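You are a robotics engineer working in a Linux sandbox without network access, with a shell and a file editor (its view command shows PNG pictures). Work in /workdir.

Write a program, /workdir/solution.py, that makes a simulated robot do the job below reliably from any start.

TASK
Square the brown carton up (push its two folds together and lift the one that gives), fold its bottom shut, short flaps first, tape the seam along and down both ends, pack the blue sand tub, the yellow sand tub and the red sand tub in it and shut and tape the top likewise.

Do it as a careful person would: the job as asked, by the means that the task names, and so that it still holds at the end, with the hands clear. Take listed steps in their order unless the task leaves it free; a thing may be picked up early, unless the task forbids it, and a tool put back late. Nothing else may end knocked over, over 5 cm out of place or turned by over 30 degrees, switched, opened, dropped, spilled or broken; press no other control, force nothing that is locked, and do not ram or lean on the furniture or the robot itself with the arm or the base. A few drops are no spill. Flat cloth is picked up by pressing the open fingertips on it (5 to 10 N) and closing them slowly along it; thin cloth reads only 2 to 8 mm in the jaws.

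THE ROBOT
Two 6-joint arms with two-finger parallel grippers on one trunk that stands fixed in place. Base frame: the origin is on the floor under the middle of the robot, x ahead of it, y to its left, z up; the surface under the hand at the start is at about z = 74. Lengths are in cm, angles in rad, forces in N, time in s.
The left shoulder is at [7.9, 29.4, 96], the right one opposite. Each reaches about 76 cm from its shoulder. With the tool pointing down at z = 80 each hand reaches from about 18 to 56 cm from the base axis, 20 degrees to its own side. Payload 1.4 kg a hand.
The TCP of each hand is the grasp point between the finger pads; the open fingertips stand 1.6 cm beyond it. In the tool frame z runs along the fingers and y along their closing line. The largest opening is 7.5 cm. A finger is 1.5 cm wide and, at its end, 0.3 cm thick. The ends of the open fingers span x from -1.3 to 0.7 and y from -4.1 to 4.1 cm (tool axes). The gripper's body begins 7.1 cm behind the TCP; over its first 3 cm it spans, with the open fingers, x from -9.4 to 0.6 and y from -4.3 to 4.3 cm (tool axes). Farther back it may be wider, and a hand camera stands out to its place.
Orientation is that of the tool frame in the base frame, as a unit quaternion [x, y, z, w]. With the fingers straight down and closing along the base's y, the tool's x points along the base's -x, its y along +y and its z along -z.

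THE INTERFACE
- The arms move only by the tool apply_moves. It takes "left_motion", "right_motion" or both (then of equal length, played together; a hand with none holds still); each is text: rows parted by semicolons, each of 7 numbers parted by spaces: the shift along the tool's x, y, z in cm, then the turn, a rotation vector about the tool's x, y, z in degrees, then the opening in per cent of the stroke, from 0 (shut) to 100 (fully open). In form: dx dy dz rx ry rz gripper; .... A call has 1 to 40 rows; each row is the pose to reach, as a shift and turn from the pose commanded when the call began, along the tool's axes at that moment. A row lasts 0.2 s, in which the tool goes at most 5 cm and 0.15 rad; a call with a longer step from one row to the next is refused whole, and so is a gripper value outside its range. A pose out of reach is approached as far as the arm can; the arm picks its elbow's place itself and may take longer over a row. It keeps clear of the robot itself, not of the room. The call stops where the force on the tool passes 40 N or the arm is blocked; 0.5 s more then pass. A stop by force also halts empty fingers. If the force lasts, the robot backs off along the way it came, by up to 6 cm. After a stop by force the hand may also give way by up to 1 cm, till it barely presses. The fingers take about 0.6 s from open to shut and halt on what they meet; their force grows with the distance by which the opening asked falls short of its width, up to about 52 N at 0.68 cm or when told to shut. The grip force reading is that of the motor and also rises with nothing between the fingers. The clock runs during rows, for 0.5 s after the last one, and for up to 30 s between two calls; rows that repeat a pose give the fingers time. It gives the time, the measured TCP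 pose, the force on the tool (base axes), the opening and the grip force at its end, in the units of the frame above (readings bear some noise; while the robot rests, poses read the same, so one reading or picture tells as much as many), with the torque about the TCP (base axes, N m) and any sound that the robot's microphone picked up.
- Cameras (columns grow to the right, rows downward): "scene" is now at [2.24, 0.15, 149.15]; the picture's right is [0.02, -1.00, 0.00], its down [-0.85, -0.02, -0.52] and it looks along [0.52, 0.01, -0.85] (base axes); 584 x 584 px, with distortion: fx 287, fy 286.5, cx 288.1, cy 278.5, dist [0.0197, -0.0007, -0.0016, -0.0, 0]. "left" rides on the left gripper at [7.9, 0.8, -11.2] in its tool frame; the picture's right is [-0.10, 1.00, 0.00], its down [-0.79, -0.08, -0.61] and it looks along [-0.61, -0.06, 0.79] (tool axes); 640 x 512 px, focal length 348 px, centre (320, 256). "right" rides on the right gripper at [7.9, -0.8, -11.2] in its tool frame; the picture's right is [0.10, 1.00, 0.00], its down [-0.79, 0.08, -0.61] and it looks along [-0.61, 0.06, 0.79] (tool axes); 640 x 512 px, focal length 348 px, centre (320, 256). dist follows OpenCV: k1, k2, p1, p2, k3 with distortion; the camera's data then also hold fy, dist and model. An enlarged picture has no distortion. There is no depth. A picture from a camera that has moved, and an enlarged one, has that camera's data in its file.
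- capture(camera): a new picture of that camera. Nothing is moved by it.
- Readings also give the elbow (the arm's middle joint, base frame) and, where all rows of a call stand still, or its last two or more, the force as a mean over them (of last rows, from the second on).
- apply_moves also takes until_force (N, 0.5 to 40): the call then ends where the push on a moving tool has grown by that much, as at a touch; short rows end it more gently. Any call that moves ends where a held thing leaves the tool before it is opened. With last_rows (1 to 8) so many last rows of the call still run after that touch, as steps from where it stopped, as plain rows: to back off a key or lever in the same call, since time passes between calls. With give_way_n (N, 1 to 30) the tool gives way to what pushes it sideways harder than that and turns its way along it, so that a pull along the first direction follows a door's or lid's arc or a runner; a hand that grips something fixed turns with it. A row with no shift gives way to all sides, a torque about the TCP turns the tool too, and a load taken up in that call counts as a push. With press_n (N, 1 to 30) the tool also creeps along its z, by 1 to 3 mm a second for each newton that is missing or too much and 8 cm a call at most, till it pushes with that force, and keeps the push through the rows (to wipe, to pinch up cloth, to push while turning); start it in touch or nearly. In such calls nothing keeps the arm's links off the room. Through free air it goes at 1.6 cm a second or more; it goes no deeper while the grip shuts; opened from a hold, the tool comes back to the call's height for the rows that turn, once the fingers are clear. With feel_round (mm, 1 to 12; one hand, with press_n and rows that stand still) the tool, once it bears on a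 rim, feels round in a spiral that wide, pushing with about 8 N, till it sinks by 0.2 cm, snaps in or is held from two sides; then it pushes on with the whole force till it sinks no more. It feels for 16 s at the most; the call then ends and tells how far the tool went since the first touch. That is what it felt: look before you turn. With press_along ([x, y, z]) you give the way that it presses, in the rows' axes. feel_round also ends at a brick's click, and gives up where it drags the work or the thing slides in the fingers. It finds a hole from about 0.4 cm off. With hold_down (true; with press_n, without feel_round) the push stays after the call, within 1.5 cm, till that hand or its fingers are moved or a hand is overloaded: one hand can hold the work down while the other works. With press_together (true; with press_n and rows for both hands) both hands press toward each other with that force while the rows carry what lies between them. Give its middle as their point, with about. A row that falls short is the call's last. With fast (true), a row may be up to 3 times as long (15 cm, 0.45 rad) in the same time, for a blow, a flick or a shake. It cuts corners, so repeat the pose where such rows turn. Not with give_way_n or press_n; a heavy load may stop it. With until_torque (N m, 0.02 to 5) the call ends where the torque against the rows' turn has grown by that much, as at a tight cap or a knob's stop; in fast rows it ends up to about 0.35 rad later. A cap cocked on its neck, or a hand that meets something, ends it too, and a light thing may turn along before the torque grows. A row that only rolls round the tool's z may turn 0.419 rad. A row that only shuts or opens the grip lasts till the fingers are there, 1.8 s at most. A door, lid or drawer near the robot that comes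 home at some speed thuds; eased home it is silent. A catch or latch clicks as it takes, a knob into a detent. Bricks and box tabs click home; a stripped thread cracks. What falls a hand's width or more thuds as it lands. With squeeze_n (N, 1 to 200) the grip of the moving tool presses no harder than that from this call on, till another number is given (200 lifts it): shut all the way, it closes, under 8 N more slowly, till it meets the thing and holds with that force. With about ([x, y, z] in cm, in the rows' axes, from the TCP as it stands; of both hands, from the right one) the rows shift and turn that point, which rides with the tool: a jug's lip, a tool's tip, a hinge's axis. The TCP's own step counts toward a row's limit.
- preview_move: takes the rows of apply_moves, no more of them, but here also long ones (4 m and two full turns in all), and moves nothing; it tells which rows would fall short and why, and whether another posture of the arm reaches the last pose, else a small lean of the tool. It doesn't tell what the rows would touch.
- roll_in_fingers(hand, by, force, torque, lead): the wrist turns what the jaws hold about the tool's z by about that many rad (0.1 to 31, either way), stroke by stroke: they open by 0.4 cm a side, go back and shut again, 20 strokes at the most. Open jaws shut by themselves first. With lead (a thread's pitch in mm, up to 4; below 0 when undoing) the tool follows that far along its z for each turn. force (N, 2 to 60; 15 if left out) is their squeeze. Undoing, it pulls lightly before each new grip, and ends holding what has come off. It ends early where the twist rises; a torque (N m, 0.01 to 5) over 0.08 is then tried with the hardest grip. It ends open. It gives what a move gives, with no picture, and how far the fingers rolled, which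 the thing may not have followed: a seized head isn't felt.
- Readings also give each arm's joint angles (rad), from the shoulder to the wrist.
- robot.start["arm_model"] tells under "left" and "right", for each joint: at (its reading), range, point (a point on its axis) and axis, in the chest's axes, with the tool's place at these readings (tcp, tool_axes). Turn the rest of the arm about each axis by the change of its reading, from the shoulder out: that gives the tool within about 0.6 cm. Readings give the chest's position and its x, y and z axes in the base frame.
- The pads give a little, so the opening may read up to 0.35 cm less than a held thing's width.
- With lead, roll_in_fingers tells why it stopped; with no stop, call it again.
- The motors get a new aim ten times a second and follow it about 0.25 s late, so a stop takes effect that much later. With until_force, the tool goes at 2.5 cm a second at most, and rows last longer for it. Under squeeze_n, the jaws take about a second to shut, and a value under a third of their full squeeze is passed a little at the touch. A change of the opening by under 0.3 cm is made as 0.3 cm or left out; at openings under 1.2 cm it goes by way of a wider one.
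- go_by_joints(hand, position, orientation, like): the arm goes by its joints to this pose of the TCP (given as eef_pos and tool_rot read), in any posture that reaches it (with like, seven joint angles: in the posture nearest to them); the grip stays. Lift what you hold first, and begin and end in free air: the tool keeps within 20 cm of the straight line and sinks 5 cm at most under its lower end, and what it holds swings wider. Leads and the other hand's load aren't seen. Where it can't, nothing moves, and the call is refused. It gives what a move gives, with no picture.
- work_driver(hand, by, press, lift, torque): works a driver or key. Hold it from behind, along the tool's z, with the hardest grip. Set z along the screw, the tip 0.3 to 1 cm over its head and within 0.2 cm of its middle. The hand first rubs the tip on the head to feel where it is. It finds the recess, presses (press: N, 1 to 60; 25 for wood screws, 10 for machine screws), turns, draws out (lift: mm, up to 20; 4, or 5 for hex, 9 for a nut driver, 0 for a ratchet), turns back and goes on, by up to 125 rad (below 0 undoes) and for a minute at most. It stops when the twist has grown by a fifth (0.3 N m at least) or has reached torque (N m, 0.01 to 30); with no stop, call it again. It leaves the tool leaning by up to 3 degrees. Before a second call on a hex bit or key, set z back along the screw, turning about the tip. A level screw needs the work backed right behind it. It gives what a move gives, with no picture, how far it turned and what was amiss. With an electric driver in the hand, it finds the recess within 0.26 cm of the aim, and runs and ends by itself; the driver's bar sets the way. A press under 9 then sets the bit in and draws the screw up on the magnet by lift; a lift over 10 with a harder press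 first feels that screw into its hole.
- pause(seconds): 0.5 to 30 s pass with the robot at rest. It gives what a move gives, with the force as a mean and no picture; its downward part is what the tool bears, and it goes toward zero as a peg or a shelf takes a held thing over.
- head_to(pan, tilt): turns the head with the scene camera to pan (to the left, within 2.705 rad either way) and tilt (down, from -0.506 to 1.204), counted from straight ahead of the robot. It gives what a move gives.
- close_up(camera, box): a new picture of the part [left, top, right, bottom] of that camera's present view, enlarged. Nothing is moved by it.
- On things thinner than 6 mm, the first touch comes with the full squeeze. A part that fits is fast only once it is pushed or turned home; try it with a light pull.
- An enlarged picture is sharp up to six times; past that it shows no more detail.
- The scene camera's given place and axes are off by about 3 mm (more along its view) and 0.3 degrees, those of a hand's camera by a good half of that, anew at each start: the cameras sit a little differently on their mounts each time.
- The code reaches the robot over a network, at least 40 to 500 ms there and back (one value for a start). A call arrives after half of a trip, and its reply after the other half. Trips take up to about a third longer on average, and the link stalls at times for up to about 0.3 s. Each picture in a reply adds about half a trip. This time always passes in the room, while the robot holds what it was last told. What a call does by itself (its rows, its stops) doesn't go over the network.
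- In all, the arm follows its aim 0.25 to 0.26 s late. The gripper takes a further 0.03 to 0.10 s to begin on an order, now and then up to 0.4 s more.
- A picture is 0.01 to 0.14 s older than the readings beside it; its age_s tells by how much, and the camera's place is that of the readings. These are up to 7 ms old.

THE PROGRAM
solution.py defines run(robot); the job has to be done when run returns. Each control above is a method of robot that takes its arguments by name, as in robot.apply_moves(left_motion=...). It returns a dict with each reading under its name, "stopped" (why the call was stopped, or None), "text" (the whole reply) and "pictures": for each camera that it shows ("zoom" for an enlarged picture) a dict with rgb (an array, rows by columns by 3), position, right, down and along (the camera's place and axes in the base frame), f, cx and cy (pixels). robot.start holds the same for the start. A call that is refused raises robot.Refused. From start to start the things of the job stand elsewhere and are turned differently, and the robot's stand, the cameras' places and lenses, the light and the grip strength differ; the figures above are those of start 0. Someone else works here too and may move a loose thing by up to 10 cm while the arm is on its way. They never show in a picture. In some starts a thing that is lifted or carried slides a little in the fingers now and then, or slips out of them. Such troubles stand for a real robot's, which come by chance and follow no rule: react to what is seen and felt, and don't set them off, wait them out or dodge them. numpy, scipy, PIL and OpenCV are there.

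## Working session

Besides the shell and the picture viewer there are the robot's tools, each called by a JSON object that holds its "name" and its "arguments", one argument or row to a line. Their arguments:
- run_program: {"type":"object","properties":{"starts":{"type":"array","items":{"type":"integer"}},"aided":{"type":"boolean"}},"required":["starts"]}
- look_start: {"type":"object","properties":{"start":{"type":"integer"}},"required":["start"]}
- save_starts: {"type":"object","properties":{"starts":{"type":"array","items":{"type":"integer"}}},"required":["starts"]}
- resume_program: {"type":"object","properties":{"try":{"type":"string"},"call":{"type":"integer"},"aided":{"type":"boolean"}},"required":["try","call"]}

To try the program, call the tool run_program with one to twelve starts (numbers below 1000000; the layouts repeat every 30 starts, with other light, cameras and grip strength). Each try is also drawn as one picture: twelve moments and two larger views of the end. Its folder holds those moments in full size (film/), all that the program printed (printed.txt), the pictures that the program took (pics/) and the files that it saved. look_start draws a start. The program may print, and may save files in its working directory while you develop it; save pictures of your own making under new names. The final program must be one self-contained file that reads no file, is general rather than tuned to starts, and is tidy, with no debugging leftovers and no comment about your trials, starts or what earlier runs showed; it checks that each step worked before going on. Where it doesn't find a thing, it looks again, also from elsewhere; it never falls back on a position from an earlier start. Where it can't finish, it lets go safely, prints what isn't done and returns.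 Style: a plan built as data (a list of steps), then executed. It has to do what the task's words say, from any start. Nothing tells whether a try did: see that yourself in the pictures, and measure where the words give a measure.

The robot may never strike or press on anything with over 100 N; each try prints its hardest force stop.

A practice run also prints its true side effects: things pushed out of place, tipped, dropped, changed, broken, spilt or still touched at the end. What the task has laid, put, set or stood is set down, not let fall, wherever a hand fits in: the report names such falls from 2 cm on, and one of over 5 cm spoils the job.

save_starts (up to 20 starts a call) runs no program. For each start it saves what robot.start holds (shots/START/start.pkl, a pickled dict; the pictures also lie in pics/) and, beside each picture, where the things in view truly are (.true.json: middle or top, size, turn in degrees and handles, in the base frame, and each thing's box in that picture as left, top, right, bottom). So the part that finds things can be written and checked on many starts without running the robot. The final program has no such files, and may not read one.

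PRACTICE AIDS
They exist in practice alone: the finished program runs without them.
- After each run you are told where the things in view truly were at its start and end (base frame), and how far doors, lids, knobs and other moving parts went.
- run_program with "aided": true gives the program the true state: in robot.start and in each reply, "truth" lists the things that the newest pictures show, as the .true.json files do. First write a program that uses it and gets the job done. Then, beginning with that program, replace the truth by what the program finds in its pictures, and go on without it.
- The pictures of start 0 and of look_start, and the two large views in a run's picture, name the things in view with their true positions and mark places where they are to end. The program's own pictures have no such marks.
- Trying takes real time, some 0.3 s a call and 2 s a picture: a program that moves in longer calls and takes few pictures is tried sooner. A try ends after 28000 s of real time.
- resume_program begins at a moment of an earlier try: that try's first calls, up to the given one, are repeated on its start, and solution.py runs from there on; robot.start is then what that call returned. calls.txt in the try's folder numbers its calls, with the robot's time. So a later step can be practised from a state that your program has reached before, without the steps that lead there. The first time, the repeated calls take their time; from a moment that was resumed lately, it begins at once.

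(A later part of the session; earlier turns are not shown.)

View /workdir/tmp/m.png

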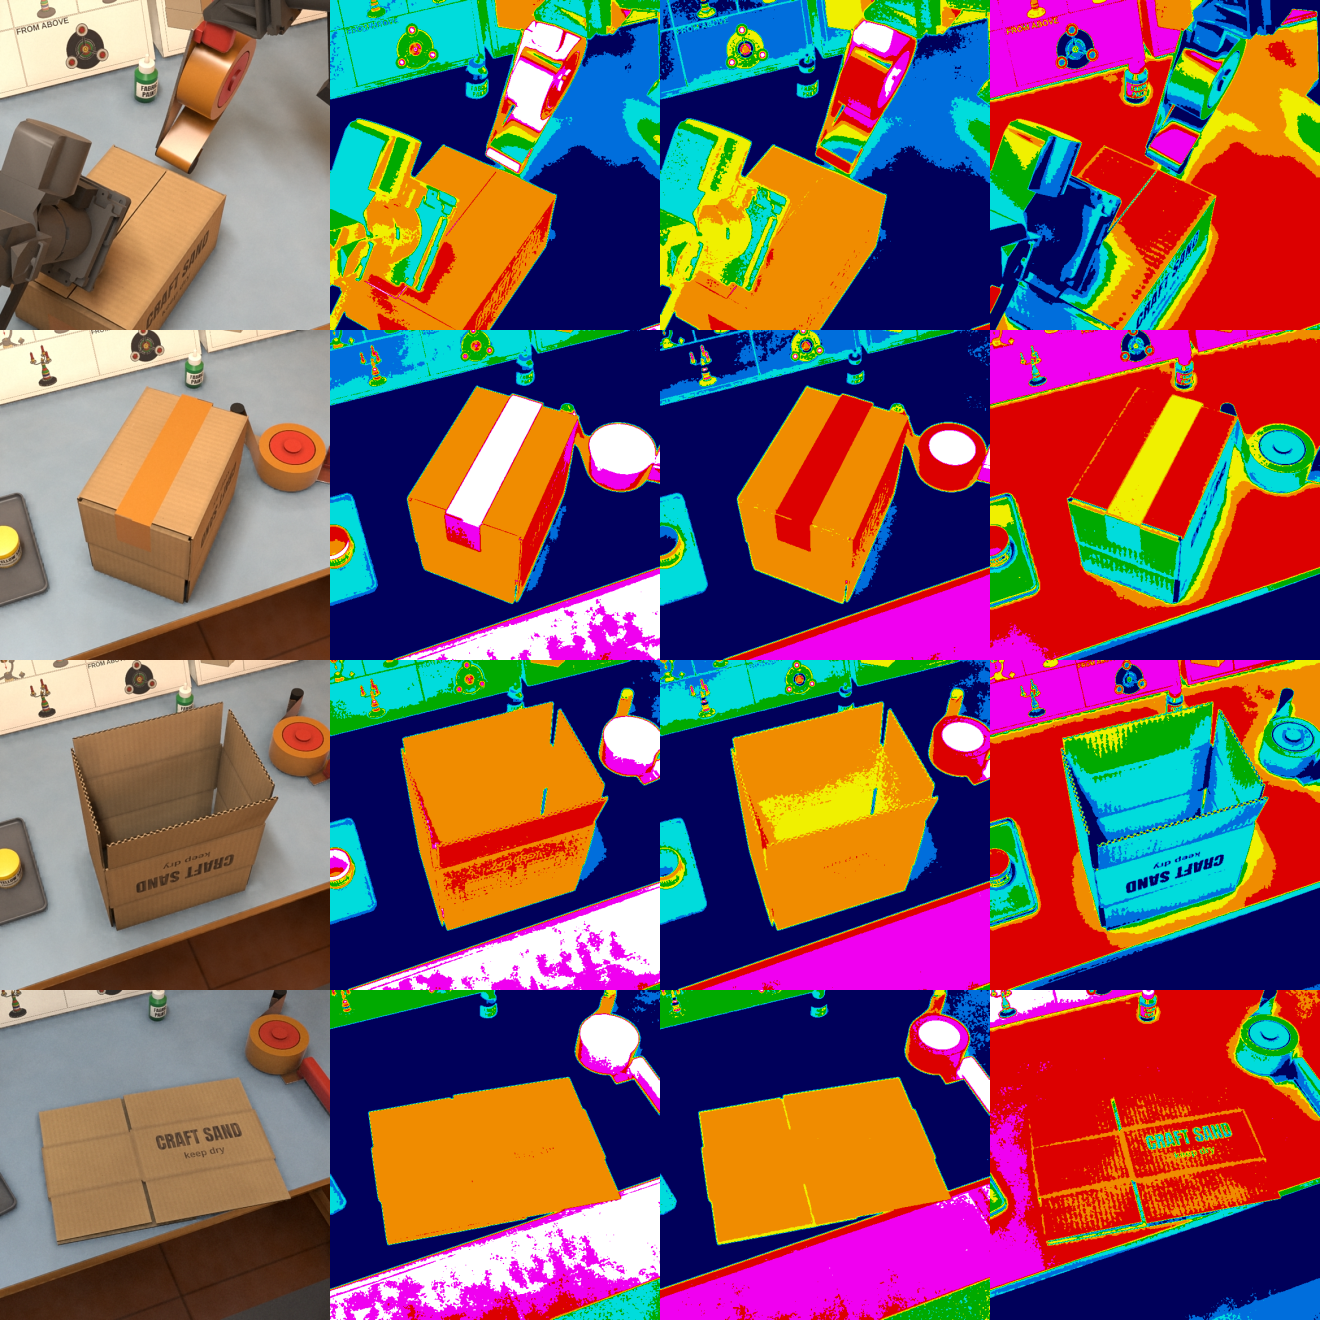

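```bash
cd /workdir && ls && ls src dev tmp && wc -l src/*
```

```text
__pycache__
dev
pics
py
runs
shots
solution.py
src
start0
tmp
dev:
align.py
base.py
corners.awk
corners.sh
dry.py
fake.py
geo.py
last.sh
layouts.pkl
lib.py
mk.sh
mont.py
off.py
pic.py
sol.py
z.sh

src:
a_base.py
b_things.py
d_carton.py
dev.py
e_pack.py
e_tape.py
t_truth.py
z_dev.py

tmp:
a.py
a2.py
b.py
b2.py
c.py
calres.pkl
e.py
f.py
g.py
k.py
l.py
lay.py
m.png
m2.png
o.py
o2.py
r.py
s.py
s2.py
s3.py
stop.py
t.py
v.py
x.py
  413 src/a_base.py
   46 src/b_things.py
  285 src/d_carton.py
   86 src/dev.py
  126 src/e_pack.py
  171 src/e_tape.py
  114 src/t_truth.py
   27 src/z_dev.py
 1268 total
```

```bash
cd /workdir && cat src/a_base.py
```

```text
"""Erect a flat carton, tape its bottom, pack three sand tubs, and tape its top.

Lengths are in cm, forces in N, and angles in degrees except for joint angles.
"""
import math
from collections import namedtuple
from functools import partial

import cv2
import numpy as np
from scipy import ndimage
from scipy.optimize import least_squares
from scipy.spatial.transform import Rotation

X, Y, Z = np.eye(3)
HANDS = ('left', 'right')
TABLE = 74.0
STROKE = 7.5


class Trouble(Exception):
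    """A step could not be done, or did not have its effect."""


# ---------------------------------------------------------------- geometry

def vec(*values):
    return np.array(values, float)


def norm(v):
    return float(np.linalg.norm(v))


def unit(v):
    return np.asarray(v, float) / norm(v)


def cos(deg):
    return math.cos(math.radians(deg))


def sin(deg):
    return math.sin(math.radians(deg))


def toward(deg):
    return vec(cos(deg), sin(deg), 0)


def heading(v):
    return math.degrees(math.atan2(v[1], v[0]))


def wrap(deg, period=360):
    return (deg + period / 2) % period - period / 2


def level(p, z):
    return vec(p[0], p[1], z)


def turn(axis, deg):
    return Rotation.from_rotvec(unit(axis) * math.radians(deg)).as_matrix()


def rotvec(R):
    return Rotation.from_matrix(R).as_rotvec()


def blend(R0, R1, t):
    return R0 @ Rotation.from_rotvec(t * rotvec(R0.T @ R1)).as_matrix()


def frame(z, y):
    """Tool axes with the fingers along z, closing as nearly as can be along y."""
    z = unit(z)
    y = unit(y - z * np.dot(y, z))
    return np.column_stack([np.cross(y, z), y, z])


def lean(azimuth, tilt=0.0, roll=0.0):
    """Tool axes with the fingers tilted from straight down toward an azimuth."""
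    return turn(Z, azimuth) @ turn(Y, -tilt) @ np.diag([-1.0, 1.0, -1.0]) @ turn(Z, roll)


class Block(namedtuple('Block', 'centre yaw half')):
    """An upright box that the arms keep clear of when they travel."""

    def gap(self, balls):
        d = np.abs((balls[:, :3] - self.centre) @ turn(Z, self.yaw)) - self.half
        return np.linalg.norm(np.maximum(d, 0), axis=1) + np.minimum(d.max(1), 0) - balls[:, 3]


def ball_gap(a, b):
    return (np.linalg.norm(a[:, None, :3] - b[None, :, :3], axis=2) - a[:, None, 3] - b[None, :, 3]).min()


# ---------------------------------------------------------------- arms

TCP = vec(0, 0, 0)
TIP = vec(-0.3, 0, 1.6)
WRIST = vec(-4.4, 0, -16.6)
JOINT_STIFFNESS = vec(80, 80, 80, 10, 10, 10)
FINGER_BALLS = np.array([[-0.3, 0, 0.5, 1.1], [-1.2, 0, -2, 1.6], [-2.8, 0, -5, 2.4]])
HAND_BALLS = np.array([[x, y, -8.8, 2.6] for x in (-7.2, -4.4, -1.6) for y in (-2.6, 2.6)]
                      + [[-4.4, 0, -12.5, 3.4], [*WRIST, 3.6], [2, 0, -12.5, 1.2], [5, 0, -12.5, 1.2], [8.2, 0, -12, 1.9]])

Way = namedtuple('Way', 'p R grip force', defaults=(None, None, None, None))
Way.__doc__ = 'Where the working point goes, the tool axes, the opening (%) and the push; None keeps what it was.'
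NO_PUSH = vec(0, 0, 0)


class Arm:
    """One arm: its kinematics, the error of its readings, and what it has been told."""

    def __init__(self, name, model, chest):
        self.name = name
        self.used = [i for i, axis in enumerate(model['axis']) if norm(axis) > 0.5]
        self.q0 = np.array(model['at'])[self.used]
        self.low, self.high = np.array(model['range'])[self.used].T
        self.points = np.array(model['point'])[self.used] + chest
        self.axes = np.array([unit(model['axis'][i]) for i in self.used])
        self.skews = [np.cross(np.eye(3), axis) for axis in self.axes]
        self.p0 = np.array(model['tcp']) + chest
        self.R0 = Rotation.from_matrix(np.array(model['tool_axes']).T).as_matrix()
        self.dq, self.dp = np.zeros(6), np.zeros(3)
        self.point = TIP
        self.weight, self.weight_at, self.held = 0.0, TCP, np.zeros((0, 4))
        self.q = self.width = self.command = self.aim = self.grip = None
        self.force = NO_PUSH

    def chain(self, q):
        """The tool's pose, and each joint's point and axis, as the robot reckons them."""
        R, shift, points, axes = np.eye(3), np.zeros(3), [], []
        for K, axis, p, d in zip(self.skews, self.axes, self.points, q - self.q0):
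            points.append(R @ p + shift)
            axes.append(R @ axis)
            step = np.eye(3) + math.sin(d) * K + (1 - math.cos(d)) * K @ K
            shift = shift + R @ (p - step @ p)
            R = R @ step
        return R @ self.p0 + shift, R @ self.R0, np.array(points), np.array(axes)

    def fk(self, q):
        p, R = self.chain(q + self.dq)[:2]
        return p + self.dp, R

    def ik(self, p, R, q, true=True):
        """Joint angles for a TCP pose, and their margin to the limits (below 0: out of reach)."""
        dq, dp = (self.dq, self.dp) if true else (0, 0)
        for _ in range(40):
            p1, R1, points, axes = self.chain(q + dq)
            error = np.r_[(p - dp - p1) / 20, rotvec(R @ R1.T)]
            if np.abs(error).max() < 1e-4:
                break
            J = np.vstack([np.cross(axes, p1 - points).T / 20, axes.T])
            step = np.linalg.solve(J.T @ J + 1e-4 * np.eye(6), J.T @ error)
            q = np.clip(q + step * min(1, 0.4 / np.abs(step).max()), self.low, self.high)
        miss = np.abs(error).max()
        return q, (min((q - self.low).min(), (self.high - q).min()) if miss < 3e-3 else -miss)

    def solve(self, p, R):
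        wrist = p + R @ WRIST - self.points[0]
        swing = self.axes[0][2] * math.atan2(wrist[1], wrist[0])
        seeds = [self.q] + [vec(swing, *rest, 1.57, roll) for roll in (0, -1.5, 1.5)
                            for rest in ((0.5, 1.6, 0.5), (0.3, 2.2, -0.8))]
        for seed in seeds:
            q, margin = self.ik(p, R, seed)
            if margin > 0:
                break
        return q, margin

    def sag(self, q, force):
        """How far the soft joints yield while the tool carries its load and pushes with this force."""
        p, R, points, axes = self.chain(q + self.dq)
        torque = np.cross(p + R @ self.point - points, -force) + np.cross(p + R @ self.weight_at - points, -self.weight * Z)
        return (torque * axes).sum(1) / 100 / JOINT_STIFFNESS

    def balls(self, q, grip=None):
        """Spheres (x, y, z, radius) that cover the arm and what it holds."""
        p, R, points, axes = self.chain(q + self.dq)
        spread = vec(0, (self.grip if grip is None else grip) / 200 * STROKE, 0, 0)
        tool = np.vstack([FINGER_BALLS + spread, FINGER_BALLS - spread, HAND_BALLS, self.held])
        wrist, along = p + R @ WRIST, unit(points[3] - points[2])
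        across = np.cross(axes[2], along)
        knee = points[2] + 6 * along + 5.5 * across * np.sign(across[2])
        parts = [np.c_[p + tool[:, :3] @ R.T, tool[:, 3]],
                 [[*(wrist + 6.3 * unit(points[4] - wrist)), 3.7], [*points[2], 6], [*(wrist + points[3]) / 2, 3.8]],
                 np.c_[np.linspace(knee, points[3], 7), np.full(7, 3.9)],
                 np.c_[np.linspace(points[1], points[2], 7), np.full(7, 3.9)]]
        return np.vstack(parts) + np.r_[self.dp, 0]

    def at(self):
        """Where the working point is."""
        p, R = self.fk(self.q)
        return p + R @ self.point

    def goal(self):
        """Where the working point has been sent."""
        return self.aim[0] + self.aim[1] @ self.point


# ---------------------------------------------------------------- pictures

class View:
    """A picture with its camera."""

    def __init__(self, picture):
        self.rgb = np.asarray(picture['rgb'])
        self.p = np.array(picture['position'], float)
        self.R = np.array([picture['right'], picture['down'], picture['along']], float)
        self.K = np.array([[picture['f'], 0, picture['cx']], [0, picture.get('fy', picture['f']), picture['cy']], [0, 0, 1]], float)
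        self.dist = np.array(picture.get('dist', np.zeros(5)), float)

    def pixel(self, points):
        c = (np.asarray(points, float) - self.p) @ self.R.T
        depth = np.maximum(c[..., 2], 0.5)
        x, y = c[..., 0] / depth, c[..., 1] / depth
        if self.dist.any():
            k1, k2, p1, p2, k3 = self.dist
            r2 = x * x + y * y
            gain = 1 + r2 * (k1 + r2 * (k2 + r2 * k3))
            x, y = x * gain + 2 * p1 * x * y + p2 * (r2 + 2 * x * x), y * gain + p1 * (r2 + 2 * y * y) + 2 * p2 * x * y
        return np.stack([self.K[0, 0] * x + self.K[0, 2], self.K[1, 1] * y + self.K[1, 2]], -1)

    def ray(self, pixels):
        pixels = np.asarray(pixels, float)
        flat = cv2.undistortPoints(pixels.reshape(-1, 1, 2), self.K, self.dist).reshape(-1, 2)
        return (np.c_[flat, np.ones(len(flat))] @ self.R).reshape(pixels.shape[:-1] + (3,))

    def on_level(self, pixels, z):
        d = self.ray(pixels)
        return self.p + d * ((z - self.p[2]) / d[..., 2])[..., None]

    def scale(self, point):
        """Pixels per cm at a point."""
        return self.K[0, 0] / np.maximum((np.asarray(point) - self.p) @ self.R[2], 1)


# ---------------------------------------------------------------- the robot

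class Rig:
    """Moves the arms in true coordinates, with pushes, and takes pictures."""

    def __init__(self, robot):
        self.robot = robot
        start = robot.start
        start = dev_start(start)  #DEV
        chest = np.array(start['chest position'], float)
        self.arms = {hand: Arm(hand, start['arm_model'][hand], chest) for hand in HANDS}
        self.left, self.right = self.arms.values()
        self.blocks = {}
        self.scene = None
        self.sounds = ''
        self.read(start)
        for arm in self.arms.values():
            arm.grip = min(100.0, arm.width / STROKE * 100)
            self.settle(arm)

    def read(self, reply):
        dev_read(self, reply)  #DEV
        self.sounds += ''.join(line for line in reply.get('text', '').split('\n') if line.startswith('heard:'))
        for hand, arm in self.arms.items():
            if hand + '_eef_pos' in reply:
                pose = np.array(reply[hand + '_eef_pos'], float), Rotation.from_quat(reply[hand + '_tool_rot']).as_matrix()
                arm.q = arm.ik(*pose, np.array(reply[hand + '_joint angles'])[arm.used], true=False)[0]
                arm.width = reply[hand + '_width']
        return reply

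    def heard(self):
        sounds, self.sounds = self.sounds, ''
        return sounds

    @staticmethod
    def settle(arm):
        """After a stop the arm is commanded to where it stands."""
        arm.command = arm.chain(arm.q)[:2]
        arm.force = NO_PUSH
        arm.aim = arm.fk(arm.q + arm.sag(arm.q, NO_PUSH))

    def move(self, left=None, right=None, step=3.0, swing=0.11, hold=0):
        """Take one or both hands through waypoints, by so many cm and rad a row at most."""
        ways = {self.arms[hand]: [w] if isinstance(w, Way) else w for hand, w in zip(HANDS, (left, right)) if w is not None}
        last = {arm: Way(arm.goal(), arm.aim[1], arm.grip, arm.force) for arm in ways}
        rows = {arm: [] for arm in ways}
        for k in range(max(map(len, ways.values()))):
            ahead = {arm: Way(*(old if new is None else new for old, new in zip(last[arm], w[min(k, len(w) - 1)])))
                     for arm, w in ways.items()}
            count = max(self.row_count(arm, last[arm], ahead[arm], step, swing) for arm in ways)
            for arm in ways:
                a, b = last[arm], ahead[arm]
                rows[arm] += [Way(a.p + (b.p - a.p) * t, blend(a.R, b.R, t), b.grip, a.force + (b.force - a.force) * t)
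                              for t in np.arange(1, count + 1) / count]
            last = ahead
        self.play({arm: self.commands(arm, r + r[-1:] * hold) for arm, r in rows.items()})

    def follow(self, left, right, slack=3.0):
        """Take both hands through waypoints against a load, making up at each for how far the soft arms fell short."""
        extras = np.zeros((2, 3))
        DEV['quiet'] = 1  #DEV
        for ways in zip(left, right):
            self.move(*(way._replace(p=way.p + extra) for way, extra in zip(ways, extras)), step=1)
            misses = np.array([way.p - arm.at() for way, arm in zip(ways, self.arms.values())])
            dev_follow(misses, extras)  #DEV
            extras += 0.8 * misses
            extras /= np.maximum(1, np.linalg.norm(extras, axis=1, keepdims=True) / slack)
        DEV['quiet'] = 0  #DEV
        return np.linalg.norm(misses, axis=1).max()

    @staticmethod
    def row_count(arm, a, b, step, swing):
        push = norm(b.force - a.force)
        shift = max(norm(b.p - a.p) / step, norm(b.p - a.p - (b.R - a.R) @ arm.point) / 3.5)
        return max(1, math.ceil(max(shift + push / 2, norm(rotvec(a.R.T @ b.R)) / swing + push / 4) - 1e-6))

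    @staticmethod
    def commands(arm, rows):
        """Each row with the pose that has to be commanded for it."""
        q, out = arm.q, []
        for row in rows:
            q, margin = arm.ik(row.p - row.R @ arm.point, row.R, q)
            if margin < -0.02:
                log('UNREACHABLE', arm.name, np.round(row.p, 1), np.round(q, 2), round(margin, 3))  #DEV
                raise Trouble('the %s hand cannot reach its place' % arm.name)
            dev_row(arm, q, margin)  #DEV
            out.append((row, arm.chain(np.clip(q - arm.sag(q, row.force), arm.low + 0.01, arm.high - 0.01))[:2]))
        return out

    def play(self, plans):
        for first in range(0, len(next(iter(plans.values()))), 40):
            part = {arm: plan[first:first + 40] for arm, plan in plans.items()}
            motion = {}
            for arm, plan in part.items():
                p0, R0 = arm.command
                motion[arm.name + '_motion'] = ';'.join(
                    ' '.join('%.3f' % v for v in (*(R0.T @ (p - p0)), *np.degrees(rotvec(R0.T @ R)), row.grip))
                    for row, (p, R) in plan)
            try:
                reply = self.read(self.robot.apply_moves(**motion))
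            except self.robot.Refused as refusal:
                raise Trouble('a move was refused: %s' % refusal) from None
            for arm, plan in part.items():
                row, arm.command = plan[-1]
                arm.aim, arm.grip, arm.force = (row.p - row.R @ arm.point, row.R), row.grip, row.force
            dev_moved(self, part, reply)  #DEV
            if reply['stopped'] or 'out of reach' in reply['text']:
                for arm in part:
                    self.settle(arm)
                raise Trouble('a move was stopped: %s' % (reply['stopped'] or 'out of reach'))

    def clearance(self, arm, q, other, grip=None):
        balls = arm.balls(q, grip)
        return min([ball_gap(balls, other) - 1] + [block.gap(balls).min() for block in self.blocks.values()])

    def route(self, arm, end, grip):
        """Joint waypoints from where the arm is to the end, clear of the blocks and of the other arm."""
        start = arm.ik(*arm.aim, arm.q)[0]
        other = next(a.balls(a.q) for a in self.arms.values() if a is not arm)
        ends = [(arm.fk(q)[0], self.clearance(arm, q, other, grip)) for q in (start, end)]

        def steps(corners):
            return [q for a, b in zip(corners, corners[1:])
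                    for q in np.linspace(a, b, 2 + int(np.abs((b - a) * (3, 3, 2.5, 1.5, 1.2, 1)).max() / 0.16))[1:]]

        def is_clear(q):
            p = arm.fk(q)[0]
            need = min([3.5] + [gap - 0.4 + 0.3 * max(0, norm(p - at) - 2) for at, gap in ends])
            return self.clearance(arm, q, other, grip) > need

        chance = np.random.default_rng(0)
        options = [[start, end]]
        for spread in (0.15, 0.3, 0.5, 0.8):
            for _ in range(150):
                bend = chance.normal(0, spread, 6) * (0.5, 1, 1, 1, 0.5, 0.2) + chance.normal(0, spread / 4, (2, 6))
                via = start + np.outer((chance.uniform(0, 0.4), chance.uniform(0.6, 1)), end - start) + bend
                options.append([start, *np.clip(via, arm.low + 0.1, arm.high - 0.1), end])
        for corners in sorted(options, key=lambda c: np.linalg.norm(np.diff(c, axis=0), axis=1).sum()):
            path = steps(corners)
            if all(is_clear(q) for q in path[2::5]) and all(is_clear(q) for q in path):
                return path
        log('NO WAY', np.round(start, 2), np.round(end, 2), [(f1(p), round(g, 1)) for p, g in ends], [round(self.clearance(arm, q, other, grip), 1) for q in steps(options[0])])  #DEV
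        raise Trouble('there is no free way for the %s hand' % arm.name)

    def travel(self, arm, way):
        """Take one hand through free air to a waypoint."""
        end, margin = arm.solve(way.p - way.R @ arm.point, way.R)
        if margin < -0.02:
            log('UNREACHABLE travel', arm.name, np.round(way.p, 1), np.round(end, 2), round(margin, 3))  #DEV
            raise Trouble('the %s hand cannot reach its place' % arm.name)
        grip = arm.grip if way.grip is None else way.grip
        poses = [arm.fk(q) for q in self.route(arm, end, grip)]
        self.move(**{arm.name: [Way(p + R @ arm.point, R, grip, NO_PUSH) for p, R in poses]}, step=4.2, swing=0.135)

    def wait(self, seconds):
        self.read(self.robot.pause(seconds=seconds))

    def look(self, camera='scene'):
        view = View(self.read(self.robot.capture(camera=camera))['pictures'][camera])
        if camera == 'scene':
            self.scene = view
        return view

    def face(self, pan, tilt):
        self.read(self.robot.head_to(pan=pan, tilt=tilt))
        return self.look()

    def zoom(self, point, radius):
        """An enlarged picture of the scene within so many cm of a point."""
        height, width = self.scene.rgb.shape[:2]
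        half = min(radius * self.scene.scale(point), min(height, width) / 2 - 1)
        u, v = np.clip(self.scene.pixel(point), half, (width - half, height - half))
        reply = self.robot.close_up(camera='scene', box=[int(u - half), int(v - half), int(u + half), int(v + half)])
        return View(self.read(reply)['pictures']['zoom'])
```

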